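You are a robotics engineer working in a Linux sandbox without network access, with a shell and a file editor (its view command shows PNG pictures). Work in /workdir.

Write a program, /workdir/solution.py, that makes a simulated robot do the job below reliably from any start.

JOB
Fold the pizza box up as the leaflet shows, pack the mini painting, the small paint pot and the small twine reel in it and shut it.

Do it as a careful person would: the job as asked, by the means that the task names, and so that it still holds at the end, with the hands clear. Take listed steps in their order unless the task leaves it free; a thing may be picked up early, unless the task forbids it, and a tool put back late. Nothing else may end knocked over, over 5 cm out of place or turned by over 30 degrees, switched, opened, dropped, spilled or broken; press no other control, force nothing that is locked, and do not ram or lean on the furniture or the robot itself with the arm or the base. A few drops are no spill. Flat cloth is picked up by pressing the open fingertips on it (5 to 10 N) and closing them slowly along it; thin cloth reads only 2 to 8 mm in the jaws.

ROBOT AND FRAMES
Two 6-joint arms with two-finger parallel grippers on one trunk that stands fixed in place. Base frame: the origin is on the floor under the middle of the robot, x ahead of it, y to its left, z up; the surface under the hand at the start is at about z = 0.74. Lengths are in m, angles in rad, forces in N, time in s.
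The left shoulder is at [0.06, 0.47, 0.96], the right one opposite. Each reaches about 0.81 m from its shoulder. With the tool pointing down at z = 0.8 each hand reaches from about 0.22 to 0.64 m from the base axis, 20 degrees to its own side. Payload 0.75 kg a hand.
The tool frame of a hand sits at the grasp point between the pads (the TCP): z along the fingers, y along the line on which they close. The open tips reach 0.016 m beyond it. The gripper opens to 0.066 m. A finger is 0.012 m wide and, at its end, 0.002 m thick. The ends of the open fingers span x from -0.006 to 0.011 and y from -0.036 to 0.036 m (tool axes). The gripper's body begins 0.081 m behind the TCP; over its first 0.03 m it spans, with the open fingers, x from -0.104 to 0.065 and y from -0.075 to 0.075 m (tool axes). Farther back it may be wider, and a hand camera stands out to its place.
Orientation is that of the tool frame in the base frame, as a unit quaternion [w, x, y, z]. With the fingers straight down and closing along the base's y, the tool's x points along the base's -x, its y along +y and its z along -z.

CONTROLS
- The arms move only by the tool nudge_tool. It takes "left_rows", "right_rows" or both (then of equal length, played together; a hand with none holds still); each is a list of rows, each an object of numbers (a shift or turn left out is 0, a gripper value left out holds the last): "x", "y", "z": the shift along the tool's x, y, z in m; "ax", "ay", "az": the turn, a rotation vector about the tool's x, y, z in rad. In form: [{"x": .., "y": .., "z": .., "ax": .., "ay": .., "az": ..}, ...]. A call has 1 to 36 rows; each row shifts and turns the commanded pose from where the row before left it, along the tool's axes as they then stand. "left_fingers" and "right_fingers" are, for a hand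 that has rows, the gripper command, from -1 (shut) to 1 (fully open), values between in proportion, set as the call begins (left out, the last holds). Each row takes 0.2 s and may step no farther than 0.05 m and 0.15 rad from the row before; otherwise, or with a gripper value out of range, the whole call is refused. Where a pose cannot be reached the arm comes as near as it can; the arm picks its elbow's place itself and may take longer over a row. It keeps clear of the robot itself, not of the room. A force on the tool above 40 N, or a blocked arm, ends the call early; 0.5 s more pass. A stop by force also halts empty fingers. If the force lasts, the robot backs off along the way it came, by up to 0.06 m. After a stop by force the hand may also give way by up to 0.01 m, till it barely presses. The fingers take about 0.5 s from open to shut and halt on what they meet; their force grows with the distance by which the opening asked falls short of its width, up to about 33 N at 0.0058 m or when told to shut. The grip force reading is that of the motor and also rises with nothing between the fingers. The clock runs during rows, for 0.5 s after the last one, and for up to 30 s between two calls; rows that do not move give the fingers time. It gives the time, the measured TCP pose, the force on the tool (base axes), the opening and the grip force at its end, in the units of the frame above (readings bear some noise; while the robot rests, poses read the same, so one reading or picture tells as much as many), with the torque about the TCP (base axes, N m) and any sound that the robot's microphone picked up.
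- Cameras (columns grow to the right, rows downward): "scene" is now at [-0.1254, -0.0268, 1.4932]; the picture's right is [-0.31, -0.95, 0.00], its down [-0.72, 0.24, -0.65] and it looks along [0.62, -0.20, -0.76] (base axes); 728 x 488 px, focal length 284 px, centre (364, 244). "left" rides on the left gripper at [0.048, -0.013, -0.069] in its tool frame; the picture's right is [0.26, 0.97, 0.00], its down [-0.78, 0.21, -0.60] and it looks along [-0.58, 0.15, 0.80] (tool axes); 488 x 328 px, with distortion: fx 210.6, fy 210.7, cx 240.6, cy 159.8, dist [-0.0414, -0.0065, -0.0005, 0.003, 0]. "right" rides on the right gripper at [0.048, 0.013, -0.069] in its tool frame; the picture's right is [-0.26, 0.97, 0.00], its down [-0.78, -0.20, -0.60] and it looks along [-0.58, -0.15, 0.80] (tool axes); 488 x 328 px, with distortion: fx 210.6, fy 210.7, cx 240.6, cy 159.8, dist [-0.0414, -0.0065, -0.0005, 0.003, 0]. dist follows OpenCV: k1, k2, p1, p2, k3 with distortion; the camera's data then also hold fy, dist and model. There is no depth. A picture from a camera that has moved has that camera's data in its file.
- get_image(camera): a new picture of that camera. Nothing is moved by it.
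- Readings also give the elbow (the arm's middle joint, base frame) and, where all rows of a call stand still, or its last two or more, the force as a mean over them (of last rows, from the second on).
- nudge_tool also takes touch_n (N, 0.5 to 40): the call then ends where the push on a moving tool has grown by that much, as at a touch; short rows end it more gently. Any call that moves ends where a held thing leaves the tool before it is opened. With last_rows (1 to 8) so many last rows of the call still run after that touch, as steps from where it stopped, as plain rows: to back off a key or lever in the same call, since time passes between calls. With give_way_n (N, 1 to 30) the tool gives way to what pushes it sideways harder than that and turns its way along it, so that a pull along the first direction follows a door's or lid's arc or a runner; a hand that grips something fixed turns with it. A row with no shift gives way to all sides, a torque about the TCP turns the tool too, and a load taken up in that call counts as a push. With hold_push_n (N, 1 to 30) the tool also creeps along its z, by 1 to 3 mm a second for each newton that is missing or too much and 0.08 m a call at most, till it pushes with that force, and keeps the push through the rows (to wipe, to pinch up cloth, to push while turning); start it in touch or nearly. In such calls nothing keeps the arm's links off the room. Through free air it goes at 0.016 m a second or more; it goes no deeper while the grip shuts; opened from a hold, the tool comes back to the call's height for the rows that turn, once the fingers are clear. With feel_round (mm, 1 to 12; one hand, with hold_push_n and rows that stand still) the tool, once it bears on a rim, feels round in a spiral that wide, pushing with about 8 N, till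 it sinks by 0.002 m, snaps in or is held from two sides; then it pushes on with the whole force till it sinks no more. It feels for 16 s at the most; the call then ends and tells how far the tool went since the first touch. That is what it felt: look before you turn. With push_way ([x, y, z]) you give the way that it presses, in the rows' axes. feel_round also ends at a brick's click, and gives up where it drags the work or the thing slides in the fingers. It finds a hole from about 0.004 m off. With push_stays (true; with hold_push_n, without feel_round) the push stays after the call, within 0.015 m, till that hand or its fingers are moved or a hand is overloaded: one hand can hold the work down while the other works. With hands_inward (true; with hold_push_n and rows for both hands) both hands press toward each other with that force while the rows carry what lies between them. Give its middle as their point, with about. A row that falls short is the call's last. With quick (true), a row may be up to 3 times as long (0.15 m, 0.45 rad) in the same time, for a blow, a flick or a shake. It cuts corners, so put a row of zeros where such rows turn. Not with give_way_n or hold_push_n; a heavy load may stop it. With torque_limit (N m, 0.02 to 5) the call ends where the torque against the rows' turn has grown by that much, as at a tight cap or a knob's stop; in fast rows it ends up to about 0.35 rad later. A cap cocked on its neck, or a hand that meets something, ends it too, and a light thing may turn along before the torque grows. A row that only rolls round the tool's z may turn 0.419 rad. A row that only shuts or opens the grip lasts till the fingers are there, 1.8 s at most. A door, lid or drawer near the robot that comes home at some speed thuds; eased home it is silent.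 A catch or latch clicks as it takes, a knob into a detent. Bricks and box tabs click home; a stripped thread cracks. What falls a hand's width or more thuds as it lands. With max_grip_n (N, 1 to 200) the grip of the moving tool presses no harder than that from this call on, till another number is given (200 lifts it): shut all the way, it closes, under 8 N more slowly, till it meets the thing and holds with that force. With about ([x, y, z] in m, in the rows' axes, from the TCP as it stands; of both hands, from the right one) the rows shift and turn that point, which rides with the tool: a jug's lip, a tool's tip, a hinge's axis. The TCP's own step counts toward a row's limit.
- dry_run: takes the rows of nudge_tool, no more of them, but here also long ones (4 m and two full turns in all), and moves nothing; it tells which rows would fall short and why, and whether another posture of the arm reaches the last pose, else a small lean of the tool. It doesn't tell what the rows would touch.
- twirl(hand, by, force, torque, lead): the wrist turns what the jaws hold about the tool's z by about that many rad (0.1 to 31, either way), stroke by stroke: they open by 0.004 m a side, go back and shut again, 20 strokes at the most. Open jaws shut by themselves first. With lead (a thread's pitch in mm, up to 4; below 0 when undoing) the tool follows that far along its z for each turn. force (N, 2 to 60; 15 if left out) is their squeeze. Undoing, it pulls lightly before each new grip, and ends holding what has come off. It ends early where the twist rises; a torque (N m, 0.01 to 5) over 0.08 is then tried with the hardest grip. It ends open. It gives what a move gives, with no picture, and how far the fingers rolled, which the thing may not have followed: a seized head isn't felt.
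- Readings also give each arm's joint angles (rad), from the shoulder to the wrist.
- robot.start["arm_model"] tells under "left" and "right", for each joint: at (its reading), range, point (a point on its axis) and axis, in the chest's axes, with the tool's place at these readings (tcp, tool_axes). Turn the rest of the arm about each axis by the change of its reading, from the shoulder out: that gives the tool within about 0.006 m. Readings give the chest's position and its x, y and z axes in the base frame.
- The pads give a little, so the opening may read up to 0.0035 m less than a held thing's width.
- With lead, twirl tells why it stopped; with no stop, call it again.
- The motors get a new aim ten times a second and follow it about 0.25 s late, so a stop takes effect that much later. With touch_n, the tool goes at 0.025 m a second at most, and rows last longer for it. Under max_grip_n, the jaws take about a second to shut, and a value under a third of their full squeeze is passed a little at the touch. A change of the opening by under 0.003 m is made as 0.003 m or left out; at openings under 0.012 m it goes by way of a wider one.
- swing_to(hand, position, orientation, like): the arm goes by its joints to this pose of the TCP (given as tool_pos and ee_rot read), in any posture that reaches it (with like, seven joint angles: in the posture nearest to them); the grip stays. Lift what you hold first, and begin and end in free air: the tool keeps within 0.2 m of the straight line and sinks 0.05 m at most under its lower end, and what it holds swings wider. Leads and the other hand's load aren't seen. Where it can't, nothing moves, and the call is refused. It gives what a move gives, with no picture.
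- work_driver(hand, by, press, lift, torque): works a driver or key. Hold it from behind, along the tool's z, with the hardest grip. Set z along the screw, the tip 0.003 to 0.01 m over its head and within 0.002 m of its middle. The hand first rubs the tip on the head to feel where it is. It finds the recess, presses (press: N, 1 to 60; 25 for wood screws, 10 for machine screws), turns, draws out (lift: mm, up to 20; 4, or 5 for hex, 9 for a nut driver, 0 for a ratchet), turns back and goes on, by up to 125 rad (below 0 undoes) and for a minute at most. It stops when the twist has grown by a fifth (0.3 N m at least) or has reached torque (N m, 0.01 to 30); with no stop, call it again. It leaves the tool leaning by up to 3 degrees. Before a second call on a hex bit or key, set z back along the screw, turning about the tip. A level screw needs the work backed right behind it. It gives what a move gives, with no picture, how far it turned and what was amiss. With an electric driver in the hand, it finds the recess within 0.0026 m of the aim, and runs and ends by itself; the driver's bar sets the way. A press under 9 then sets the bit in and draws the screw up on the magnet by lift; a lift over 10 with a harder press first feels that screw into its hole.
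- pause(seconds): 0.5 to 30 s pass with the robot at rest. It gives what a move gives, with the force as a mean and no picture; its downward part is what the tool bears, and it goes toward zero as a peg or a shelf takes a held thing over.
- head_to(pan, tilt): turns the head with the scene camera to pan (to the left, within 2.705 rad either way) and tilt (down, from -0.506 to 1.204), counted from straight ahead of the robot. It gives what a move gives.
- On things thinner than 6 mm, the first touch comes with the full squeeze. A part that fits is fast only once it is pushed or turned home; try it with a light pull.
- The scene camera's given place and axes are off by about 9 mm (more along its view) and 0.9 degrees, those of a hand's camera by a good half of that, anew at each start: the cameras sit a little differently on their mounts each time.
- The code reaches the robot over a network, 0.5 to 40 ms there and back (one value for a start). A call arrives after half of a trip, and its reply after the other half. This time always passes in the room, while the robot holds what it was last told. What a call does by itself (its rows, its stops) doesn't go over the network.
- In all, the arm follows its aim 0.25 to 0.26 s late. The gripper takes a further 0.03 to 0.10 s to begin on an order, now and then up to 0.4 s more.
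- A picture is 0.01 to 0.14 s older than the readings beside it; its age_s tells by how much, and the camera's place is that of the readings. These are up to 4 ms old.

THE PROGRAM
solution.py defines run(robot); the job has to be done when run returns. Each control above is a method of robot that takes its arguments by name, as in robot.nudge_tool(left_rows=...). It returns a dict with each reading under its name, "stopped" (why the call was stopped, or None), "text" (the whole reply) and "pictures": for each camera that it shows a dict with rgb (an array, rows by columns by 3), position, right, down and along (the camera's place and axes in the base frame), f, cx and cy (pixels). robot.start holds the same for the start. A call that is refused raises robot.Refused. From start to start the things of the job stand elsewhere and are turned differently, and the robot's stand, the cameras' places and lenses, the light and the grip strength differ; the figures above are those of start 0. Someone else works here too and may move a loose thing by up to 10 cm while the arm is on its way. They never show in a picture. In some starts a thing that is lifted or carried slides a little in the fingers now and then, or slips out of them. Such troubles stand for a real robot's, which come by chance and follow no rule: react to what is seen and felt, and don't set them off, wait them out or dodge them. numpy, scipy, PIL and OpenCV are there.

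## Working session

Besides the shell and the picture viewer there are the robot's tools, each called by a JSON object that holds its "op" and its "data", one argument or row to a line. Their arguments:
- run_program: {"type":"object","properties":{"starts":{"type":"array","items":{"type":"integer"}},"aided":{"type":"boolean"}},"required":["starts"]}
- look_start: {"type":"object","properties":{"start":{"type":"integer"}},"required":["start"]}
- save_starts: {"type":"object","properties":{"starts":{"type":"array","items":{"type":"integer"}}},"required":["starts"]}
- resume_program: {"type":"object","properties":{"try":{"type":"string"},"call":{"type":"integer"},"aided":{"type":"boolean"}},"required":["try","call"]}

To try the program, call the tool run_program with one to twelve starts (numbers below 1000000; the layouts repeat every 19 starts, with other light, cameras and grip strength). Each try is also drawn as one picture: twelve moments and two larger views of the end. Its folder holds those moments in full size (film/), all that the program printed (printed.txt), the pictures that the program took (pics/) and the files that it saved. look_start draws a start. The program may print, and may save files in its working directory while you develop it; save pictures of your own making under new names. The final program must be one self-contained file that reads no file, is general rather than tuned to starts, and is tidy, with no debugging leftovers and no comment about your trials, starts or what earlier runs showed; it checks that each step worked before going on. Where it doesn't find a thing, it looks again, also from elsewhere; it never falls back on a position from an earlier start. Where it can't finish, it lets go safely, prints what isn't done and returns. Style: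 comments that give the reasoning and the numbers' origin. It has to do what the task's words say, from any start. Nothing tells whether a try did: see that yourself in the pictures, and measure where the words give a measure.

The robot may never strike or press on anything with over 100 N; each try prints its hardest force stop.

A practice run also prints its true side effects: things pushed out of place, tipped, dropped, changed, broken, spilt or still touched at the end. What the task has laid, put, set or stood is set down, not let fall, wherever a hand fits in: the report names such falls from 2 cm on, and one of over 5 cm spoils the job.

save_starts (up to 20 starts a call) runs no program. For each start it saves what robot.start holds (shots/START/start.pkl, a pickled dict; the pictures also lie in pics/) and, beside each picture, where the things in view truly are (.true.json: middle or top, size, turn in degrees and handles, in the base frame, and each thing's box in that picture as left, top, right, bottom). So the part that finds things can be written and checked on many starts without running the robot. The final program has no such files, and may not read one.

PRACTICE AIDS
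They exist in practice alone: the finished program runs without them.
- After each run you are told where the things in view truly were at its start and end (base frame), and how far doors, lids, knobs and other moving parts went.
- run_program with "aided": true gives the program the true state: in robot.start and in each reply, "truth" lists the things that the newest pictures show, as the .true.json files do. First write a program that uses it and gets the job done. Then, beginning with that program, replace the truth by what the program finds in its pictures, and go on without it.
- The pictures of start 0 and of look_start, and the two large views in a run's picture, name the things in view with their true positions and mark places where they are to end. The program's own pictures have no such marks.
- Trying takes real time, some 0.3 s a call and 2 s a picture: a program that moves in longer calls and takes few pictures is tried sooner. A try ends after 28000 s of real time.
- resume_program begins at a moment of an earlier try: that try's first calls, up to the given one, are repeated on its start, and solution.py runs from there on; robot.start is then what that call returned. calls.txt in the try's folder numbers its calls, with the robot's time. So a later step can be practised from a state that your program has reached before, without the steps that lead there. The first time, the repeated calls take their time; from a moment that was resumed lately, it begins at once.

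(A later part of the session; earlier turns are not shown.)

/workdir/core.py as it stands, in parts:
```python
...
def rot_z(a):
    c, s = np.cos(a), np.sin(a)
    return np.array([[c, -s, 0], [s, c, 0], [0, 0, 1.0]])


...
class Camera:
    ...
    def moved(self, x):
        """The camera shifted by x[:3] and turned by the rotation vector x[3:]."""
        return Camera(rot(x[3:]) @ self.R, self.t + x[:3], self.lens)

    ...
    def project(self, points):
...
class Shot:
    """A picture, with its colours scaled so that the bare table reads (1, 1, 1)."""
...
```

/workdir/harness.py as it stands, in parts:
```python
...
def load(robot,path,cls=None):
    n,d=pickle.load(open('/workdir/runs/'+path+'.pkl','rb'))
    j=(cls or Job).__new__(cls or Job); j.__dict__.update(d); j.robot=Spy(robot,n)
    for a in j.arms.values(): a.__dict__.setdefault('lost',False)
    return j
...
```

{"op": "run_program", "data": {
  "starts": [0,1,2,3,4,5,6,7,8,9],
  "aided": true
}}

```text
start 0: the program ran to its end; ended at 74 s after 36 calls; force stops 0; side effects: none; picture: runs/067_start0/film.png
truly, at the start (base frame, m): pizza box middle [0.372, -0.217, 0.741], turned -175.0 degrees; mini painting middle [0.451, 0.087, 0.752], turned -99.0 degrees; pizza box inside top [0.373, -0.219, 0.743], turned -175.0 degrees; small paint pot middle [0.362, 0.102, 0.754], turned -99.0 degrees; small twine reel middle [0.285, 0.115, 0.754], turned -99.0 degrees; kit tray middle [0.372, 0.1, 0.745], turned -99.0 degrees; pizza box inner wall middle [0.356, -0.043, 0.741], turned to 0.0 degrees (shut 90.0, open 0.0); pizza box wall top middle [0.359, -0.07, 0.741], turned to -0.0 degrees (shut 90.0, open 0.0); pizza box front wall middle [0.361, -0.097, 0.741],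 turned to -0.0 degrees (shut 90.0, open 0.0); pizza box right front ear middle [0.246, -0.106, 0.741], turned to -0.0 degrees (shut 90.0, open 0.0); pizza box left front ear middle [0.476, -0.085, 0.741], turned to -0.0 degrees (shut 90.0, open 0.0); pizza box right side middle [0.257, -0.228, 0.741], turned to 0.0 degrees (shut 90.0, open 0.0); pizza box right back ear middle [0.269, -0.348, 0.741], turned to 0.0 degrees (shut 90.0, open 0.0); pizza box back wall middle [0.384, -0.338, 0.741], turned to -0.0 degrees (shut 90.0, open 0.0); pizza box left side middle [0.488, -0.207, 0.741], turned to 0.0 degrees (shut 90.0, open 0.0); pizza box left back ear middle [0.499, -0.326, 0.741], turned to 0.0 degrees (shut 90.0, open 0.0)
truly, at the end (base frame, m): pizza box middle [0.372, -0.217, 0.741], turned -175.0 degrees; mini painting middle [0.451, 0.087, 0.752], turned -99.0 degrees; pizza box inside top [0.373, -0.219, 0.743], turned -175.0 degrees; small paint pot middle [0.362, 0.102, 0.754], turned -99.0 degrees; small twine reel middle [0.285, 0.115, 0.754], turned -99.0 degrees; pizza box right lid wing middle [0.289, -0.466, 0.741], turned to 0.0 degrees (shut 90.0, open 0.0); pizza box lid flap middle [0.405, -0.563, 0.741], turned to 0.0 degrees (shut 90.0, open 0.0); pizza box lid middle [0.394, -0.453, 0.741], turned to 0.0 degrees (shut 90.0, open 0.0); pizza box right back ear middle [0.269, -0.348, 0.741], turned to 0.0 degrees (shut 90.0, open 0.0); pizza box back wall middle [0.384, -0.338, 0.741], turned to -0.0 degrees (shut 90.0, open 0.0); pizza box left lid wing middle [0.5, -0.446, 0.741], turned to 0.0 degrees (shut 90.0, open 0.0); yellow t-shirt middle [0.515, 0.355, 0.762], its own corners (two of the hem, then the upper outer ends) [[0.565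, 0.379, 0.743], [0.511, 0.35, 0.742], [0.482, 0.417, 0.741], [0.559, 0.24, 0.741]], the middle of its top edge [0.47, 0.32, 0.742], 22% lying open; pizza box left back ear middle [0.499, -0.326, 0.741], turned to 0.0 degrees (shut 90.0, open 0.0); pizza box right side middle [0.257, -0.228, 0.741], turned to 0.0 degrees (shut 90.0, open 0.0)
truly, parts that move: pizza box inner wall turns from 90 (shut) to 0 (open) degrees: 0 at the start, 0 to 0 on the way, 0 at the end; pizza box wall top turns from 90 (shut) to 0 (open) degrees: -0 at the start, -0 to -0 on the way, -0 at the end; pizza box front wall turns from 90 (shut) to 0 (open) degrees: -0 at the start, -0 to -0 on the way, -0 at the end; pizza box right front ear turns from 90 (shut) to 0 (open) degrees: -0 at the start, -0 to -0 on the way, -0 at the end; pizza box left front ear turns from 90 (shut) to 0 (open) degrees: -0 at the start, -0 to -0 on the way, -0 at the end; pizza box right side turns from 90 (shut) to 0 (open) degrees: 0 at the start, 0 to 0 on the way, 0 at the end; pizza box right back ear turns from 90 (shut) to 0 (open) degrees: 0 at the start, 0 to 0 on the way, 0 at the end; pizza box back wall turns from 90 (shut) to 0 (open) degrees: -0 at the start, -0 to -0 on the way, -0 at the end
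right 385; right 107; right 267; right 365; right 333; right 598; right 214; left 412; left 633; left 413; left 495; left 510; left 455; left 464; calibrated 0.09349987329928985
err [ 0.6 -1.8  0.1] time 38
CHECKPOINT cal call 36

start 1: the program ran to its end; ended at 82 s after 36 calls; force stops 0; side effects: none; picture: runs/067_start1/film.png
truly, at the start (base frame, m): pizza box middle [0.348, -0.054, 0.741], turned 145.0 degrees; mini painting middle [0.514, 0.237, 0.752], turned -102.0 degrees; pizza box inside top [0.347, -0.056, 0.743], turned 145.0 degrees; small paint pot middle [0.426, 0.255, 0.754], turned -102.0 degrees; small twine reel middle [0.35, 0.271, 0.754], turned -102.0 degrees; pizza box back wall middle [0.279, -0.153, 0.741], turned to -0.0 degrees (shut 90.0, open 0.0); pizza box left side middle [0.443, -0.121, 0.741], turned to 0.0 degrees (shut 90.0, open 0.0); pizza box right side middle [0.254, 0.013, 0.741], turned to 0.0 degrees (shut 90.0, open 0.0); pizza box front wall middle [0.418, 0.044, 0.741], turned to -0.0 degrees (shut 90.0, open 0.0); pizza box left back ear middle [0.373, -0.219, 0.741], turned to 0.0 degrees (shut 90.0, open 0.0); kit tray middle [0.436, 0.253, 0.745], turned -102.0 degrees; pizza box wall top middle [0.434, 0.067, 0.741], turned to -0.0 degrees (shut 90.0, open 0.0); pizza box left front ear middle [0.513, -0.021, 0.741], turned to -0.0 degrees (shut 90.0, open 0.0); pizza box right front ear middle [0.325, 0.113, 0.741], turned to -0.0 degrees (shut 90.0, open 0.0); pizza box inner wall middle [0.45, 0.089, 0.741], turned to 0.0 degrees (shut 90.0, open 0.0); pizza box lid middle [0.212, -0.247, 0.741], turned to -0.0 degrees (shut 90.0, open 0.0)
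truly, at the end (base frame, m): pizza box middle [0.348, -0.054, 0.741], turned 145.0 degrees; mini painting middle [0.514, 0.237, 0.752], turned -102.0 degrees; pizza box inside top [0.347, -0.056, 0.743], turned 145.0 degrees; small paint pot middle [0.426, 0.255, 0.754], turned -102.0 degrees; small twine reel middle [0.35, 0.271, 0.754], turned -102.0 degrees; yellow t-shirt middle [0.515, 0.505, 0.762], its own corners (two of the hem, then the upper outer ends) [[0.565, 0.529, 0.743], [0.511, 0.5, 0.742], [0.482, 0.567, 0.741], [0.559, 0.39, 0.741]], the middle of its top edge [0.469, 0.47, 0.742], 22% lying open; pizza box left lid wing middle [0.297, -0.311, 0.741], turned to 0.0 degrees (shut 90.0, open 0.0); kit tray middle [0.436, 0.253, 0.745], turned -102.0 degrees; pizza box lid middle [0.212, -0.247, 0.741], turned to -0.0 degrees (shut 90.0, open 0.0); pizza box left back ear middle [0.373, -0.219, 0.741], turned to 0.0 degrees (shut 90.0, open 0.0)
truly, parts that move: pizza box back wall turns from 90 (shut) to 0 (open) degrees: -0 at the start, -0 to -0 on the way, -0 at the end; pizza box left side turns from 90 (shut) to 0 (open) degrees: 0 at the start, 0 to 0 on the way, 0 at the end; pizza box right side turns from 90 (shut) to 0 (open) degrees: 0 at the start, 0 to 0 on the way, 0 at the end; pizza box front wall turns from 90 (shut) to 0 (open) degrees: -0 at the start, -0 to -0 on the way, -0 at the end; pizza box left back ear turns from 90 (shut) to 0 (open) degrees: 0 at the start, 0 to 0 on the way, 0 at the end; pizza box wall top turns from 90 (shut) to 0 (open) degrees: -0 at the start, -0 to -0 on the way, -0 at the end; pizza box left front ear turns from 90 (shut) to 0 (open) degrees: -0 at the start, -0 to -0 on the way, -0 at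 the end; pizza box right front ear turns from 90 (shut) to 0 (open) degrees: -0 at the start, -0 to -0 on the way, -0 at the end
right 266; right 307; right 313; right 246; right 240; right 83; right 218; left 145; left 260; left 415; left 402; left 273; left 327; left 313; calibrated 0.10373120291746932
err [1.4 6.5 0.5] time 40
CHECKPOINT cal call 36

start 2: the program ran to its end; ended at 79 s after 35 calls; force stops 0; side effects: none; picture: runs/067_start2/film.png
truly, at the start (base frame, m): pizza box middle [0.33, -0.053, 0.741], turned 157.0 degrees; mini painting middle [0.394, 0.238, 0.752], turned 107.0 degrees; pizza box inside top [0.33, -0.054, 0.743], turned 157.0 degrees; small paint pot middle [0.48, 0.264, 0.754], turned 107.0 degrees; small twine reel middle [0.555, 0.286, 0.754], turned 107.0 degrees; yellow t-shirt middle [0.515, 0.505, 0.762], its own corners (two of the hem, then the upper outer ends) [[0.565, 0.529, 0.743], [0.511, 0.5, 0.742], [0.482, 0.567, 0.741], [0.559, 0.39, 0.741]], the middle of its top edge [0.469, 0.47, 0.742], 22% lying open; kit tray middle [0.471, 0.261, 0.745], turned 107.0 degrees; pizza box right side middle [0.223, -0.008, 0.741], turned to 0.0 degrees (shut 90.0, open 0.0); pizza box front wall middle [0.376, 0.059, 0.741], turned to -0.0 degrees (shut 90.0, open 0.0); pizza box right front ear middle [0.27, 0.105, 0.741], turned to -0.0 degrees (shut 90.0, open 0.0); pizza box back wall middle [0.284, -0.164, 0.741], turned to -0.0 degrees (shut 90.0, open 0.0); pizza box right back ear middle [0.178, -0.12, 0.741], turned to 0.0 degrees (shut 90.0, open 0.0); pizza box wall top middle [0.387, 0.084, 0.741], turned to -0.0 degrees (shut 90.0, open 0.0); pizza box left side middle [0.437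, -0.097, 0.741], turned to 0.0 degrees (shut 90.0, open 0.0); pizza box inner wall middle [0.397, 0.109, 0.741], turned to 0.0 degrees (shut 90.0, open 0.0); pizza box left front ear middle [0.484, 0.016, 0.741], turned to -0.0 degrees (shut 90.0, open 0.0)
truly, at the end (base frame, m): pizza box middle [0.33, -0.053, 0.741], turned 157.0 degrees; mini painting middle [0.394, 0.238, 0.752], turned 107.0 degrees; pizza box inside top [0.33, -0.054, 0.743], turned 157.0 degrees; small paint pot middle [0.48, 0.264, 0.754], turned 107.0 degrees; small twine reel middle [0.555, 0.286, 0.754], turned 107.0 degrees; pizza box lid flap middle [0.197, -0.374, 0.741], turned to 0.0 degrees (shut 90.0, open 0.0); yellow t-shirt middle [0.515, 0.505, 0.762], its own corners (two of the hem, then the upper outer ends) [[0.565, 0.529, 0.743], [0.511, 0.5, 0.742], [0.482, 0.567, 0.741], [0.559, 0.39, 0.741]], the middle of its top edge [0.469, 0.47, 0.742], 22% lying open; pizza box left lid wing middle [0.336, -0.315, 0.741], turned to 0.0 degrees (shut 90.0, open 0.0); pizza box lid middle [0.24, -0.271, 0.741], turned to 0.0 degrees (shut 90.0, open 0.0); kit tray middle [0.471, 0.261, 0.745], turned 107.0 degrees
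truly, parts that move: pizza box right side turns from 90 (shut) to 0 (open) degrees: 0 at the start, 0 to 0 on the way, 0 at the end; pizza box front wall turns from 90 (shut) to 0 (open) degrees: -0 at the start, -0 to -0 on the way, -0 at the end; pizza box right front ear turns from 90 (shut) to 0 (open) degrees: -0 at the start, -0 to -0 on the way, -0 at the end; pizza box back wall turns from 90 (shut) to 0 (open) degrees: -0 at the start, -0 to -0 on the way, -0 at the end; pizza box right back ear turns from 90 (shut) to 0 (open) degrees: 0 at the start, 0 to 0 on the way, 0 at the end; pizza box wall top turns from 90 (shut) to 0 (open) degrees: -0 at the start, -0 to -0 on the way, -0 at the end; pizza box left side turns from 90 (shut) to 0 (open) degrees: 0 at the start, 0 to 0 on the way, 0 at the end; pizza box inner wall turns from 90 (shut) to 0 (open) degrees: 0 at the start, 0 to 0 on the way, 0 at the end
right 263; right 322; right 246; right 289; right 109; right 179; right 162; left 325; left 150; left 267; left 355; left 407; left 369; left 367; calibrated 0.11015358710422007
err [-1.  -4.6 -0. ] time 39
CHECKPOINT cal call 35

start 3: the program ran to its end; ended at 87 s after 36 calls; force stops 0; side effects: none; picture: runs/067_start3/film.png
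truly, at the start (base frame, m): pizza box middle [0.418, -0.153, 0.741], turned -171.0 degrees; mini painting middle [0.332, 0.159, 0.752], turned 97.0 degrees; pizza box inside top [0.418, -0.154, 0.743], turned -171.0 degrees; small paint pot middle [0.421, 0.169, 0.754], turned 97.0 degrees; small twine reel middle [0.499, 0.178, 0.754], turned 97.0 degrees; pizza box right front ear middle [0.285, -0.05, 0.741], turned to -0.0 degrees (shut 90.0, open 0.0); pizza box right side middle [0.304, -0.171, 0.741], turned to 0.0 degrees (shut 90.0, open 0.0); pizza box front wall middle [0.399, -0.033, 0.741], turned to -0.0 degrees (shut 90.0, open 0.0); pizza box wall top middle [0.395, -0.006, 0.741], turned to -0.0 degrees (shut 90.0, open 0.0); pizza box inner wall middle [0.391, 0.02, 0.741], turned to 0.0 degrees (shut 90.0, open 0.0); pizza box left front ear middle [0.513, -0.014, 0.741], turned to -0.0 degrees (shut 90.0, open 0.0); pizza box left side middle [0.532, -0.135, 0.741], turned to 0.0 degrees (shut 90.0, open 0.0); pizza box right back ear middle [0.322, -0.289, 0.741], turned to 0.0 degrees (shut 90.0, open 0.0); pizza box back wall middle [0.437, -0.272, 0.741], turned to -0.0 degrees (shut 90.0, open 0.0); pizza box left back ear middle [0.551, -0.254, 0.741], turned to 0.0 degrees (shut 90.0, open 0.0); kit tray middle [0.411, 0.168, 0.745], turned 97.0 degrees
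truly, at the end (base frame, m): pizza box middle [0.418, -0.153, 0.741], turned -171.0 degrees; mini painting middle [0.332, 0.159, 0.752], turned 97.0 degrees; pizza box inside top [0.418, -0.154, 0.743], turned -171.0 degrees; small paint pot middle [0.421, 0.169, 0.754], turned 97.0 degrees; small twine reel middle [0.499, 0.178, 0.754], turned 97.0 degrees; pizza box right lid wing middle [0.35, -0.406, 0.741], turned to 0.0 degrees (shut 90.0, open 0.0); pizza box lid flap middle [0.472, -0.496, 0.741], turned to 0.0 degrees (shut 90.0, open 0.0); pizza box lid middle [0.455, -0.386, 0.741], turned to 0.0 degrees (shut 90.0, open 0.0); pizza box right back ear middle [0.322, -0.289, 0.741], turned to 0.0 degrees (shut 90.0, open 0.0); yellow t-shirt middle [0.565, 0.405, 0.762], its own corners (two of the hem, then the upper outer ends) [[0.616, 0.428, 0.743], [0.561, 0.399, 0.742], [0.533, 0.467, 0.741], [0.609, 0.29, 0.741]], the middle of its top edge [0.52, 0.37, 0.742], 22% lying open; pizza box back wall middle [0.437, -0.272, 0.741], turned to -0.0 degrees (shut 90.0, open 0.0); pizza box left lid wing middle [0.56, -0.373, 0.741], turned to 0.0 degrees (shut 90.0, open 0.0)
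truly, parts that move: pizza box right front ear turns from 90 (shut) to 0 (open) degrees: -0 at the start, -0 to -0 on the way, -0 at the end; pizza box right side turns from 90 (shut) to 0 (open) degrees: 0 at the start, 0 to 0 on the way, 0 at the end; pizza box front wall turns from 90 (shut) to 0 (open) degrees: -0 at the start, -0 to -0 on the way, -0 at the end; pizza box wall top turns from 90 (shut) to 0 (open) degrees: -0 at the start, -0 to -0 on the way, -0 at the end; pizza box inner wall turns from 90 (shut) to 0 (open) degrees: 0 at the start, 0 to 0 on the way, 0 at the end; pizza box left front ear turns from 90 (shut) to 0 (open) degrees: -0 at the start, -0 to -0 on the way, -0 at the end; pizza box left side turns from 90 (shut) to 0 (open) degrees: 0 at the start, 0 to 0 on the way, 0 at the end; pizza box right back ear turns from 90 (shut) to 0 (open) degrees: 0 at the start, 0 to 0 on the way, 0 at the end
right 203; right 279; right 271; right 311; right 313; right 600; right 236; left 478; left 421; left 582; left 469; left 508; left 430; left 429; calibrated 0.12433299745706636
err [-6.9 -2.9 -0.9] time 41
CHECKPOINT cal call 36

start 4: the program ran to its end; ended at 79 s after 37 calls; force stops 0; side effects: none; picture: runs/067_start4/film.png
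truly, at the start (base frame, m): pizza box middle [0.349, -0.105, 0.741], turned -168.0 degrees; mini painting middle [0.441, 0.211, 0.752], turned -85.0 degrees; pizza box inside top [0.349, -0.107, 0.743], turned -168.0 degrees; small paint pot middle [0.351, 0.203, 0.754], turned -85.0 degrees; small twine reel middle [0.273, 0.196, 0.754], turned -85.0 degrees; pizza box front wall middle [0.325, 0.013, 0.741], turned to -0.0 degrees (shut 90.0, open 0.0); pizza box right front ear middle [0.211, -0.009, 0.741], turned to -0.0 degrees (shut 90.0, open 0.0); pizza box right side middle [0.236, -0.129, 0.741], turned to 0.0 degrees (shut 90.0, open 0.0); pizza box wall top middle [0.319, 0.04, 0.741], turned to -0.0 degrees (shut 90.0, open 0.0); pizza box inner wall middle [0.314, 0.066, 0.741], turned to 0.0 degrees (shut 90.0, open 0.0); kit tray middle [0.361, 0.204, 0.745], turned -85.0 degrees; pizza box left front ear middle [0.437, 0.038, 0.741], turned to -0.0 degrees (shut 90.0, open 0.0); pizza box left side middle [0.462, -0.082, 0.741], turned to 0.0 degrees (shut 90.0, open 0.0); pizza box back wall middle [0.373, -0.223, 0.741], turned to -0.0 degrees (shut 90.0, open 0.0); pizza box right back ear middle [0.26, -0.246, 0.741], turned to 0.0 degrees (shut 90.0, open 0.0); pizza box left back ear middle [0.486, -0.199, 0.741], turned to 0.0 degrees (shut 90.0, open 0.0)
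truly, at the end (base frame, m): pizza box middle [0.349, -0.105, 0.741], turned -168.0 degrees; mini painting middle [0.441, 0.211, 0.752], turned -85.0 degrees; pizza box inside top [0.349, -0.107, 0.743], turned -168.0 degrees; small paint pot middle [0.351, 0.203, 0.754], turned -85.0 degrees; small twine reel middle [0.273, 0.196, 0.754], turned -85.0 degrees; pizza box lid flap middle [0.419, -0.445, 0.741], turned to 0.0 degrees (shut 90.0, open 0.0); pizza box right lid wing middle [0.294, -0.361, 0.741], turned to 0.0 degrees (shut 90.0, open 0.0); yellow t-shirt middle [0.515, 0.455, 0.762], its own corners (two of the hem, then the upper outer ends) [[0.566, 0.478, 0.743], [0.511, 0.449, 0.742], [0.483, 0.517, 0.741], [0.559, 0.34, 0.741]], the middle of its top edge [0.47, 0.42, 0.742], 22% lying open; pizza box lid middle [0.397, -0.336, 0.741], turned to 0.0 degrees (shut 90.0, open 0.0); kit tray middle [0.361, 0.204, 0.745], turned -85.0 degrees; pizza box right back ear middle [0.26, -0.246, 0.741], turned to 0.0 degrees (shut 90.0, open 0.0); pizza box left lid wing middle [0.501, -0.318, 0.741], turned to 0.0 degrees (shut 90.0, open 0.0)
truly, parts that move: pizza box front wall turns from 90 (shut) to 0 (open) degrees: -0 at the start, -0 to -0 on the way, -0 at the end; pizza box right front ear turns from 90 (shut) to 0 (open) degrees: -0 at the start, -0 to -0 on the way, -0 at the end; pizza box right side turns from 90 (shut) to 0 (open) degrees: 0 at the start, 0 to 0 on the way, 0 at the end; pizza box wall top turns from 90 (shut) to 0 (open) degrees: -0 at the start, -0 to -0 on the way, -0 at the end; pizza box inner wall turns from 90 (shut) to 0 (open) degrees: 0 at the start, 0 to 0 on the way, 0 at the end; pizza box left front ear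 turns from 90 (shut) to 0 (open) degrees: -0 at the start, -0 to -0 on the way, -0 at the end; pizza box left side turns from 90 (shut) to 0 (open) degrees: 0 at the start, 0 to 0 on the way, 0 at the end; pizza box back wall turns from 90 (shut) to 0 (open) degrees: -0 at the start, -0 to -0 on the way, -0 at the end
right 475; right 373; right 286; right 359; right 291; right 369; right 472; left 341; left 349; left 469; left 452; left 335; left 438; left 400; calibrated 0.09757322802993514
err [ 0.9 -2.7 -0.6] time 39
CHECKPOINT cal call 37

start 5: the program ran to its end; ended at 76 s after 36 calls; force stops 0; side effects: none; picture: runs/067_start5/film.png
truly, at the start (base frame, m): pizza box middle [0.293, -0.194, 0.741], turned 177.0 degrees; mini painting middle [0.38, 0.159, 0.752], turned 73.0 degrees; pizza box inside top [0.293, -0.196, 0.743], turned 177.0 degrees; small paint pot middle [0.466, 0.133, 0.754], turned 73.0 degrees; small twine reel middle [0.541, 0.111, 0.754], turned 73.0 degrees; kit tray middle [0.457, 0.136, 0.745], turned 73.0 degrees; yellow t-shirt middle [0.465, 0.405, 0.762], its own corners (two of the hem, then the upper outer ends) [[0.515, 0.429, 0.743], [0.461, 0.399, 0.742], [0.432, 0.467, 0.741], [0.509, 0.29, 0.741]], the middle of its top edge [0.419, 0.37, 0.742], 22% lying open; pizza box front wall middle [0.299, -0.074, 0.741], turned to -0.0 degrees (shut 90.0, open 0.0); pizza box left side middle [0.409, -0.2, 0.741], turned to 0.0 degrees (shut 90.0, open 0.0); pizza box wall top middle [0.3, -0.046, 0.741], turned to -0.0 degrees (shut 90.0, open 0.0); pizza box left front ear middle [0.415, -0.078, 0.741], turned to -0.0 degrees (shut 90.0, open 0.0); pizza box right side middle [0.178,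 -0.189, 0.741], turned to 0.0 degrees (shut 90.0, open 0.0); pizza box back wall middle [0.287, -0.315, 0.741], turned to -0.0 degrees (shut 90.0, open 0.0); pizza box inner wall middle [0.302, -0.02, 0.741], turned to 0.0 degrees (shut 90.0, open 0.0); pizza box left back ear middle [0.403, -0.32, 0.741], turned to 0.0 degrees (shut 90.0, open 0.0); box leaflet middle [0.58, -0.266, 0.873], turned -94.0 degrees
truly, at the end (base frame, m): pizza box middle [0.293, -0.194, 0.741], turned 177.0 degrees; mini painting middle [0.38, 0.159, 0.752], turned 73.0 degrees; pizza box inside top [0.293, -0.196, 0.743], turned 177.0 degrees; small paint pot middle [0.466, 0.133, 0.754], turned 73.0 degrees; small twine reel middle [0.541, 0.111, 0.754], turned 73.0 degrees; pizza box lid flap middle [0.276, -0.541, 0.741], turned to 0.0 degrees (shut 90.0, open 0.0); pizza box lid middle [0.282, -0.43, 0.741], turned to 0.0 degrees (shut 90.0, open 0.0); pizza box left lid wing middle [0.387, -0.439, 0.741], turned to 0.0 degrees (shut 90.0, open 0.0); pizza box right lid wing middle [0.176, -0.429, 0.741], turned to 0.0 degrees (shut 90.0, open 0.0); yellow t-shirt middle [0.465, 0.405, 0.762], its own corners (two of the hem, then the upper outer ends) [[0.515, 0.429, 0.743], [0.461, 0.399, 0.742], [0.432, 0.467, 0.741], [0.509, 0.29, 0.741]], the middle of its top edge [0.419, 0.37, 0.742], 22% lying open; pizza box back wall middle [0.287, -0.315, 0.741], turned to -0.0 degrees (shut 90.0, open 0.0); pizza box left back ear middle [0.403, -0.32, 0.741], turned to 0.0 degrees (shut 90.0, open 0.0); pizza box right back ear middle [0.172, -0.309, 0.741], turned to 0.0 degrees (shut 90.0, open 0.0)
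truly, parts that move: pizza box front wall turns from 90 (shut) to 0 (open) degrees: -0 at the start, -0 to -0 on the way, -0 at the end; pizza box left side turns from 90 (shut) to 0 (open) degrees: 0 at the start, 0 to 0 on the way, 0 at the end; pizza box wall top turns from 90 (shut) to 0 (open) degrees: -0 at the start, -0 to -0 on the way, -0 at the end; pizza box left front ear turns from 90 (shut) to 0 (open) degrees: -0 at the start, -0 to -0 on the way, -0 at the end; pizza box right side turns from 90 (shut) to 0 (open) degrees: 0 at the start, 0 to 0 on the way, 0 at the end; pizza box back wall turns from 90 (shut) to 0 (open) degrees: -0 at the start, -0 to -0 on the way, -0 at the end; pizza box inner wall turns from 90 (shut) to 0 (open) degrees: 0 at the start, 0 to 0 on the way, 0 at the end; pizza box left back ear turns from 90 (shut) to 0 (open) degrees: 0 at the start, 0 to 0 on the way, 0 at the end
right 210; right 236; right 235; right 189; right 179; right 358; right 189; left 258; left 337; left 400; left 375; left 436; left 272; left 350; calibrated 0.10996149034959204
err [-2.8 -4.8 -0.4] time 39
CHECKPOINT cal call 36

start 6: the program ran to its end; ended at 75 s after 36 calls; force stops 0; side effects: none; picture: runs/067_start6/film.png
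truly, at the start (base frame, m): pizza box middle [0.381, -0.15, 0.741], turned 161.0 degrees; mini painting middle [0.47, 0.118, 0.752], turned 88.0 degrees; pizza box inside top [0.38, -0.152, 0.743], turned 161.0 degrees; small paint pot middle [0.56, 0.116, 0.754], turned 88.0 degrees; small twine reel middle [0.638, 0.114, 0.754], turned 88.0 degrees; pizza box right side middle [0.271, -0.112, 0.741], turned to 0.0 degrees (shut 90.0, open 0.0); pizza box front wall middle [0.42, -0.036, 0.741], turned to -0.0 degrees (shut 90.0, open 0.0); pizza box right front ear middle [0.311, 0.003, 0.741], turned to -0.0 degrees (shut 90.0, open 0.0); pizza box back wall middle [0.341, -0.264, 0.741], turned to -0.0 degrees (shut 90.0, open 0.0); pizza box right back ear middle [0.232, -0.226, 0.741], turned to 0.0 degrees (shut 90.0, open 0.0); pizza box wall top middle [0.429, -0.01, 0.741], turned to -0.0 degrees (shut 90.0, open 0.0); pizza box inner wall middle [0.438, 0.016, 0.741], turned to 0.0 degrees (shut 90.0, open 0.0); pizza box left side middle [0.49, -0.188, 0.741], turned to 0.0 degrees (shut 90.0, open 0.0); pizza box left front ear middle [0.53, -0.072, 0.741], turned to -0.0 degrees (shut 90.0, open 0.0); pizza box left back ear middle [0.451, -0.301, 0.741], turned to 0.0 degrees (shut 90.0, open 0.0); kit tray middle [0.55, 0.116, 0.745], turned 88.0 degrees
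truly, at the end (base frame, m): pizza box middle [0.381, -0.15, 0.741], turned 161.0 degrees; mini painting middle [0.47, 0.118, 0.752], turned 88.0 degrees; pizza box inside top [0.38, -0.152, 0.743], turned 161.0 degrees; small paint pot middle [0.56, 0.116, 0.754], turned 88.0 degrees; small twine reel middle [0.638, 0.114, 0.754], turned 88.0 degrees; pizza box lid flap middle [0.268, -0.478, 0.741], turned to 0.0 degrees (shut 90.0, open 0.0); pizza box lid middle [0.304, -0.373, 0.741], turned to 0.0 degrees (shut 90.0, open 0.0); pizza box left lid wing middle [0.403, -0.411, 0.741], turned to 0.0 degrees (shut 90.0, open 0.0); pizza box right lid wing middle [0.203, -0.342, 0.741], turned to 0.0 degrees (shut 90.0, open 0.0); yellow t-shirt middle [0.515, 0.405, 0.762], its own corners (two of the hem, then the upper outer ends) [[0.566, 0.428, 0.743], [0.511, 0.399, 0.742], [0.483, 0.467, 0.741], [0.559, 0.29, 0.741]], the middle of its top edge [0.47, 0.37, 0.742], 22% lying open; pizza box back wall middle [0.341, -0.264, 0.741], turned to -0.0 degrees (shut 90.0, open 0.0); pizza box left back ear middle [0.451, -0.301, 0.741], turned to 0.0 degrees (shut 90.0, open 0.0); pizza box right back ear middle [0.232, -0.226, 0.741], turned to 0.0 degrees (shut 90.0, open 0.0)
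truly, parts that move: pizza box right side turns from 90 (shut) to 0 (open) degrees: 0 at the start, 0 to 0 on the way, 0 at the end; pizza box front wall turns from 90 (shut) to 0 (open) degrees: -0 at the start, -0 to -0 on the way, -0 at the end; pizza box right front ear turns from 90 (shut) to 0 (open) degrees: -0 at the start, -0 to -0 on the way, -0 at the end; pizza box back wall turns from 90 (shut) to 0 (open) degrees: -0 at the start, -0 to -0 on the way, -0 at the end; pizza box right back ear turns from 90 (shut) to 0 (open) degrees: 0 at the start, 0 to 0 on the way, 0 at the end; pizza box wall top turns from 90 (shut) to 0 (open) degrees: -0 at the start, -0 to -0 on the way, -0 at the end; pizza box inner wall turns from 90 (shut) to 0 (open) degrees: 0 at the start, 0 to 0 on the way, 0 at the end; pizza box left side turns from 90 (shut) to 0 (open) degrees: 0 at the start, 0 to 0 on the way, 0 at the end
right 165; right 316; right 364; right 510; right 446; right 248; right 364; left 347; left 295; left 484; left 537; left 375; left 485; left 438; calibrated 0.11197972721599186
err [ 0.4 -0.5  0.1] time 33
CHECKPOINT cal call 36

start 7: the program ran to its end; ended at 77 s after 36 calls; force stops 0; side effects: none; picture: runs/067_start7/film.png
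truly, at the start (base frame, m): pizza box middle [0.327, -0.166, 0.741], turned 173.0 degrees; mini painting middle [0.442, 0.168, 0.752], turned -75.0 degrees; pizza box inside top [0.327, -0.167, 0.743], turned 173.0 degrees; small paint pot middle [0.355, 0.145, 0.754], turned -75.0 degrees; small twine reel middle [0.28, 0.125, 0.754], turned -75.0 degrees; pizza box front wall middle [0.342, -0.046, 0.741], turned to -0.0 degrees (shut 90.0, open 0.0); pizza box wall top middle [0.346, -0.019, 0.741], turned to -0.0 degrees (shut 90.0, open 0.0); pizza box inner wall middle [0.349, 0.008, 0.741], turned to 0.0 degrees (shut 90.0, open 0.0); pizza box left front ear middle [0.457, -0.059, 0.741], turned to -0.0 degrees (shut 90.0, open 0.0); pizza box right front ear middle [0.228, -0.03, 0.741], turned to -0.0 degrees (shut 90.0, open 0.0); pizza box left side middle [0.442, -0.18, 0.741], turned to 0.0 degrees (shut 90.0, open 0.0); pizza box right side middle [0.212, -0.151, 0.741], turned to 0.0 degrees (shut 90.0, open 0.0); kit tray middle [0.365, 0.148, 0.745], turned -75.0 degrees; pizza box back wall middle [0.312, -0.285, 0.741], turned to -0.0 degrees (shut 90.0, open 0.0); pizza box left back ear middle [0.427, -0.299, 0.741], turned to 0.0 degrees (shut 90.0, open 0.0); pizza box right back ear middle [0.197, -0.27, 0.741], turned to 0.0 degrees (shut 90.0, open 0.0)
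truly, at the end (base frame, m): pizza box middle [0.327, -0.166, 0.741], turned 173.0 degrees; mini painting middle [0.442, 0.168, 0.752], turned -75.0 degrees; pizza box inside top [0.327, -0.167, 0.743], turned 173.0 degrees; small paint pot middle [0.355, 0.145, 0.754], turned -75.0 degrees; small twine reel middle [0.28, 0.125, 0.754], turned -75.0 degrees; pizza box lid flap middle [0.284, -0.51, 0.741], turned to 0.0 degrees (shut 90.0, open 0.0); pizza box lid middle [0.298, -0.4, 0.741], turned to 0.0 degrees (shut 90.0, open 0.0); pizza box right lid wing middle [0.192, -0.39, 0.741], turned to 0.0 degrees (shut 90.0, open 0.0); pizza box left lid wing middle [0.402, -0.416, 0.741], turned to 0.0 degrees (shut 90.0, open 0.0); yellow t-shirt middle [0.515, 0.405, 0.762], its own corners (two of the hem, then the upper outer ends) [[0.566, 0.428, 0.743], [0.511, 0.399, 0.742], [0.483, 0.467, 0.741], [0.559, 0.29, 0.741]], the middle of its top edge [0.47, 0.37, 0.742], 22% lying open; pizza box back wall middle [0.312, -0.285, 0.741], turned to -0.0 degrees (shut 90.0, open 0.0); pizza box right back ear middle [0.197, -0.27, 0.741], turned to 0.0 degrees (shut 90.0, open 0.0); pizza box left back ear middle [0.427, -0.299, 0.741], turned to 0.0 degrees (shut 90.0, open 0.0)
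truly, parts that move: pizza box front wall turns from 90 (shut) to 0 (open) degrees: -0 at the start, -0 to -0 on the way, -0 at the end; pizza box wall top turns from 90 (shut) to 0 (open) degrees: -0 at the start, -0 to -0 on the way, -0 at the end; pizza box inner wall turns from 90 (shut) to 0 (open) degrees: 0 at the start, 0 to 0 on the way, 0 at the end; pizza box left front ear turns from 90 (shut) to 0 (open) degrees: -0 at the start, -0 to -0 on the way, -0 at the end; pizza box right front ear turns from 90 (shut) to 0 (open) degrees: -0 at the start, -0 to -0 on the way, -0 at the end; pizza box left side turns from 90 (shut) to 0 (open) degrees: 0 at the start, 0 to 0 on the way, 0 at the end; pizza box right side turns from 90 (shut) to 0 (open) degrees: 0 at the start, 0 to 0 on the way, 0 at the end; pizza box back wall turns from 90 (shut) to 0 (open) degrees: -0 at the start, -0 to -0 on the way, -0 at the end
right 264; right 128; right 246; right 316; right 384; right 242; right 441; left 337; left 398; left 373; left 467; left 300; left 254; left 359; calibrated 0.12417665357796327
err [0.9 1.9 0.3] time 39
CHECKPOINT cal call 36

start 8: the program ran to its end; ended at 77 s after 35 calls; force stops 0; side effects: none; picture: runs/067_start8/film.png
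truly, at the start (base frame, m): pizza box middle [0.309, -0.058, 0.741], turned 165.0 degrees; mini painting middle [0.554, 0.287, 0.752], turned -93.0 degrees; pizza box inside top [0.309, -0.06, 0.743], turned 165.0 degrees; small paint pot middle [0.464, 0.293, 0.754], turned -93.0 degrees; small twine reel middle [0.386, 0.297, 0.754], turned -93.0 degrees; pizza box right side middle [0.197, -0.029, 0.741], turned to 0.0 degrees (shut 90.0, open 0.0); pizza box front wall middle [0.339, 0.059, 0.741], turned to -0.0 degrees (shut 90.0, open 0.0); pizza box wall top middle [0.346, 0.086, 0.741], turned to -0.0 degrees (shut 90.0, open 0.0); pizza box right front ear middle [0.228, 0.09, 0.741], turned to -0.0 degrees (shut 90.0, open 0.0); pizza box left side middle [0.421, -0.087, 0.741], turned to 0.0 degrees (shut 90.0, open 0.0); pizza box back wall middle [0.279, -0.175, 0.741], turned to -0.0 degrees (shut 90.0, open 0.0); pizza box inner wall middle [0.353, 0.112, 0.741], turned to 0.0 degrees (shut 90.0, open 0.0); pizza box right back ear middle [0.167, -0.145, 0.741], turned to 0.0 degrees (shut 90.0, open 0.0); pizza box left front ear middle [0.451, 0.032, 0.741], turned to -0.0 degrees (shut 90.0, open 0.0); pizza box left back ear middle [0.391, -0.203, 0.741], turned to 0.0 degrees (shut 90.0, open 0.0); kit tray middle [0.474, 0.292, 0.745], turned -93.0 degrees
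truly, at the end (base frame, m): pizza box middle [0.309, -0.058, 0.741], turned 165.0 degrees; mini painting middle [0.554, 0.287, 0.752], turned -93.0 degrees; pizza box inside top [0.309, -0.06, 0.743], turned 165.0 degrees; small paint pot middle [0.464, 0.293, 0.754], turned -93.0 degrees; small twine reel middle [0.386, 0.297, 0.754], turned -93.0 degrees; pizza box lid flap middle [0.222, -0.394, 0.741], turned to 0.0 degrees (shut 90.0, open 0.0); yellow t-shirt middle [0.515, 0.505, 0.762], its own corners (two of the hem, then the upper outer ends) [[0.566, 0.528, 0.743], [0.511, 0.499, 0.742], [0.483, 0.567, 0.741], [0.559, 0.39, 0.741]], the middle of its top edge [0.47, 0.47, 0.742], 22% lying open; pizza box left lid wing middle [0.351, -0.316, 0.741], turned to 0.0 degrees (shut 90.0, open 0.0); pizza box lid middle [0.25, -0.287, 0.741], turned to 0.0 degrees (shut 90.0, open 0.0); kit tray middle [0.474, 0.292, 0.745], turned -93.0 degrees; pizza box right lid wing middle [0.147, -0.263, 0.741], turned to 0.0 degrees (shut 90.0, open 0.0)
truly, parts that move: pizza box right side turns from 90 (shut) to 0 (open) degrees: 0 at the start, 0 to 0 on the way, 0 at the end; pizza box front wall turns from 90 (shut) to 0 (open) degrees: -0 at the start, -0 to -0 on the way, -0 at the end; pizza box wall top turns from 90 (shut) to 0 (open) degrees: -0 at the start, -0 to -0 on the way, -0 at the end; pizza box right front ear turns from 90 (shut) to 0 (open) degrees: -0 at the start, -0 to -0 on the way, -0 at the end; pizza box left side turns from 90 (shut) to 0 (open) degrees: 0 at the start, 0 to 0 on the way, 0 at the end; pizza box back wall turns from 90 (shut) to 0 (open) degrees: -0 at the start, -0 to -0 on the way, -0 at the end; pizza box inner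 wall turns from 90 (shut) to 0 (open) degrees: 0 at the start, 0 to 0 on the way, 0 at the end; pizza box right back ear turns from 90 (shut) to 0 (open) degrees: 0 at the start, 0 to 0 on the way, 0 at the end
right 219; right 282; right 235; right 269; right 150; right 211; right 261; left 196; left 240; left 337; left 389; left 361; left 446; left 359; calibrated 0.10121651150299857
err [-3.5  1.3  0.7] time 39
CHECKPOINT cal call 35

start 9: the program ran to its end; ended at 85 s after 36 calls; force stops 0; side effects: none; picture: runs/067_start9/film.png
truly, at the start (base frame, m): pizza box middle [0.257, -0.065, 0.741], turned -174.0 degrees; mini painting middle [0.389, 0.245, 0.752], turned 104.0 degrees; pizza box inside top [0.257, -0.066, 0.743], turned -174.0 degrees; small paint pot middle [0.477, 0.266, 0.754], turned 104.0 degrees; small twine reel middle [0.552, 0.285, 0.754], turned 104.0 degrees; pizza box left side middle [0.372, -0.052, 0.741], turned to 0.0 degrees (shut 90.0, open 0.0); pizza box left front ear middle [0.358, 0.07, 0.741], turned to -0.0 degrees (shut 90.0, open 0.0); pizza box front wall middle [0.244, 0.056, 0.741], turned to -0.0 degrees (shut 90.0, open 0.0); pizza box left back ear middle [0.385, -0.171, 0.741], turned to 0.0 degrees (shut 90.0, open 0.0); pizza box wall top middle [0.241, 0.083, 0.741], turned to -0.0 degrees (shut 90.0, open 0.0); pizza box back wall middle [0.27, -0.185, 0.741], turned to -0.0 degrees (shut 90.0, open 0.0); pizza box inner wall middle [0.238, 0.109, 0.741], turned to 0.0 degrees (shut 90.0, open 0.0); kit tray middle [0.467, 0.264, 0.745], turned 104.0 degrees; box leaflet middle [0.621, -0.154, 0.873], turned -95.0 degrees; pizza box left lid wing middle [0.389, -0.291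, 0.741], turned to 0.0 degrees (shut 90.0, open 0.0); pizza box lid middle [0.283, -0.299, 0.741], turned to 0.0 degrees (shut 90.0, open 0.0)
truly, at the end (base frame, m): pizza box middle [0.257, -0.065, 0.741], turned -174.0 degrees; mini painting middle [0.389, 0.245, 0.752], turned 104.0 degrees; pizza box inside top [0.257, -0.066, 0.743], turned -174.0 degrees; small paint pot middle [0.477, 0.266, 0.754], turned 104.0 degrees; small twine reel middle [0.552, 0.285, 0.754], turned 104.0 degrees; yellow t-shirt middle [0.465, 0.505, 0.762], its own corners (two of the hem, then the upper outer ends) [[0.516, 0.528, 0.743], [0.461, 0.499, 0.742], [0.433, 0.567, 0.741], [0.509, 0.39, 0.741]], the middle of its top edge [0.42, 0.47, 0.742], 22% lying open; pizza box lid flap middle [0.295, -0.41, 0.741], turned to 0.0 degrees (shut 90.0, open 0.0); pizza box lid middle [0.283, -0.299, 0.741], turned to 0.0 degrees (shut 90.0, open 0.0); pizza box right lid wing middle [0.178, -0.314, 0.741], turned to 0.0 degrees (shut 90.0, open 0.0); pizza box left lid wing middle [0.389, -0.291, 0.741], turned to 0.0 degrees (shut 90.0, open 0.0); kit tray middle [0.467, 0.264, 0.745], turned 104.0 degrees
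truly, parts that move: pizza box left side turns from 90 (shut) to 0 (open) degrees: 0 at the start, 0 to 0 on the way, 0 at the end; pizza box left front ear turns from 90 (shut) to 0 (open) degrees: -0 at the start, -0 to -0 on the way, -0 at the end; pizza box front wall turns from 90 (shut) to 0 (open) degrees: -0 at the start, -0 to -0 on the way, -0 at the end; pizza box left back ear turns from 90 (shut) to 0 (open) degrees: 0 at the start, 0 to 0 on the way, 0 at the end; pizza box wall top turns from 90 (shut) to 0 (open) degrees: -0 at the start, -0 to -0 on the way, -0 at the end; pizza box back wall turns from 90 (shut) to 0 (open) degrees: -0 at the start, -0 to -0 on the way, -0 at the end; pizza box inner wall turns from 90 (shut) to 0 (open) degrees: 0 at the start, 0 to 0 on the way, 0 at the end; pizza box left lid wing turns from 90 (shut) to 0 (open) degrees: 0 at the start, 0 to 0 on the way, 0 at the end
right 354; right 159; right 168; right 103; right 165; right 185; right 168; left 147; left 80; left 200; left 213; left 307; left 366; left 335; calibrated 0.11602498511647737
err [7.7 1.1 1.3] time 36
CHECKPOINT cal call 36
```

```bash
cd /workdir; cat > tmp/t.py <<'E'
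import sys; sys.path.insert(0,'/workdir')
from harness import *
signal.alarm(0)
ims=[]
for s in range(10):
    p,T=pickle.load(open(f'runs/067_start{s}/scene.pkl','rb')); n,d=pickle.load(open(f'runs/067_start{s}/ck_cal.pkl','rb'))
    l=T.get('box leaflet'); print(s,l,d['scene_error']*1000,[ (a.offsets*57.3).round(1) for a in d['arms'].values()])
    if l:
        sh=Shot('scene',p); cam=sh.given.moved(d['scene_error']); yaw=np.radians(l['yaw']+90); lean=np.radians(36)
        a,b=np.meshgrid(np.arange(0.26,-0.26,-0.001),np.arange(0.2,-0.2,-0.001))
        P=np.array(l['centre'])+(a[...,None]*[0,1,0]+b[...,None]*[np.sin(lean),0,np.cos(lean)])@rot_z(yaw).T
        at=cam.project(P).astype(np.float32); ims.append(cv2.remap(p['rgb'][...,::-1].copy(),at[...,0],at[...,1],cv2.INTER_CUBIC))
ims=ims[:6]; ims+=[ims[0]*0]*(-len(ims)%3)
cv2.imwrite('tmp/m.png',np.vstack([np.hstack(ims[i:i+3]) for i in range(0,len(ims),3)]))
E
python3 tmp/t.py
```

```text
0 {'name': 'box leaflet', 'centre': [0.646, -0.191, 0.873], 'size': [0.42, 0.193, 0.265], 'yaw': -96.0, 'tilt': 0, 'foot_top_z': [0.74, 1.005]} [ 6.  -9.7  1.7 -4.1 19.4 -8.3] [array([-1.5,  0. , -0.3,  2.7, -1.2,  0.9]), array([-0.8, -0.2,  0.2,  1.9,  0.1,  3. ])]
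1 {'name': 'box leaflet', 'centre': [0.662, -0.079, 0.873], 'size': [0.42, 0.193, 0.265], 'yaw': -95.0, 'tilt': 0, 'foot_top_z': [0.74, 1.005]} [ 0.6  2.1 12.3 11.4 -3.9 -5.8] [array([-0.4,  0.2,  0. ,  3.9,  1.2, -1.5]), array([ 0.3,  0.1, -0.6,  2.7, -1.9, -1.9])]
2 {'name': 'box leaflet', 'centre': [0.645, -0.14, 0.873], 'size': [0.42, 0.193, 0.265], 'yaw': -87.0, 'tilt': 0, 'foot_top_z': [0.74, 1.005]} [-12.6   1.4  15.4  -8.1   9.9   1.1] [array([ 0.4,  0.3, -0.2, -2.5, -0.9, -0. ]), array([ 0. ,  0.4, -0.4, -2.1,  1.9,  1.7])]
3 None [-3.  -0.4  1.9  0.2 -0.2 -2.9] [array([-1.4,  0.1, -0.7,  1.7,  0.8, -2.7]), array([-1.8, -0.2, -0.1,  3.4,  3.9,  0.8])]
4 {'name': 'box leaflet', 'centre': [0.67, -0.123, 0.873], 'size': [0.42, 0.193, 0.265], 'yaw': -79.0, 'tilt': 0, 'foot_top_z': [0.74, 1.005]} [ 7.  -3.1 -4.3 -1.5  8.3 -9.2] [array([-1.2,  0.3, -0.4,  2.2, -1.1,  0.6]), array([ 0.5,  0.4, -0.3, -2.4,  0.1,  0.2])]
5 {'name': 'box leaflet', 'centre': [0.58, -0.266, 0.873], 'size': [0.42, 0.193, 0.265], 'yaw': -94.0, 'tilt': 0, 'foot_top_z': [0.74, 1.005]} [-2.   4.1  7.8  5.8 -3.8 -2.3] [array([ 0.9, -0.2,  0.7, -4.1, -2. , -3. ]), array([-0.9, -0.1,  0.3, -0. ,  1.5, -1.1])]
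6 None [ 2.7  4.   8.1 -0.7 18.3 -3.3] [array([ 1.6, -0.4,  0.1, -4. ,  1.1,  0.9]), array([-0.3,  0.1, -0.1,  0.5,  0. , -1.5])]
7 {'name': 'box leaflet', 'centre': [0.664, -0.178, 0.873], 'size': [0.42, 0.193, 0.265], 'yaw': -84.0, 'tilt': 0, 'foot_top_z': [0.74, 1.005]} [  4.1  -1.7   2.6 -12.3  11.6  -3.6] [array([-0.5,  0.2, -0.1,  2.4,  0.4, -0.3]), array([ 1.5,  0.5, -0.4, -2.9, -1. , -1.4])]
8 {'name': 'box leaflet', 'centre': [0.641, -0.054, 0.873], 'size': [0.42, 0.193, 0.265], 'yaw': -87.0, 'tilt': 0, 'foot_top_z': [0.74, 1.005]} [ 1.6 -1.  -5.1  2.  -1.   1.4] [array([-0.9, -0.2,  0.5,  2.8,  0.4, -0.9]), array([ 0.5,  0.1,  0.2, -1.1, -0.3,  1. ])]
9 {'name': 'box leaflet', 'centre': [0.621, -0.154, 0.873], 'size': [0.42, 0.193, 0.265], 'yaw': -95.0, 'tilt': 0, 'foot_top_z': [0.74, 1.005]} [  4.   -4.7  -4.3 -29.4   3.7  26.5] [array([ 2. , -0.2,  0.4, -2.9,  0.1, -1. ]), array([ 2.3,  0.5, -0.8, -3.8, -3.7, -0.4])]
```

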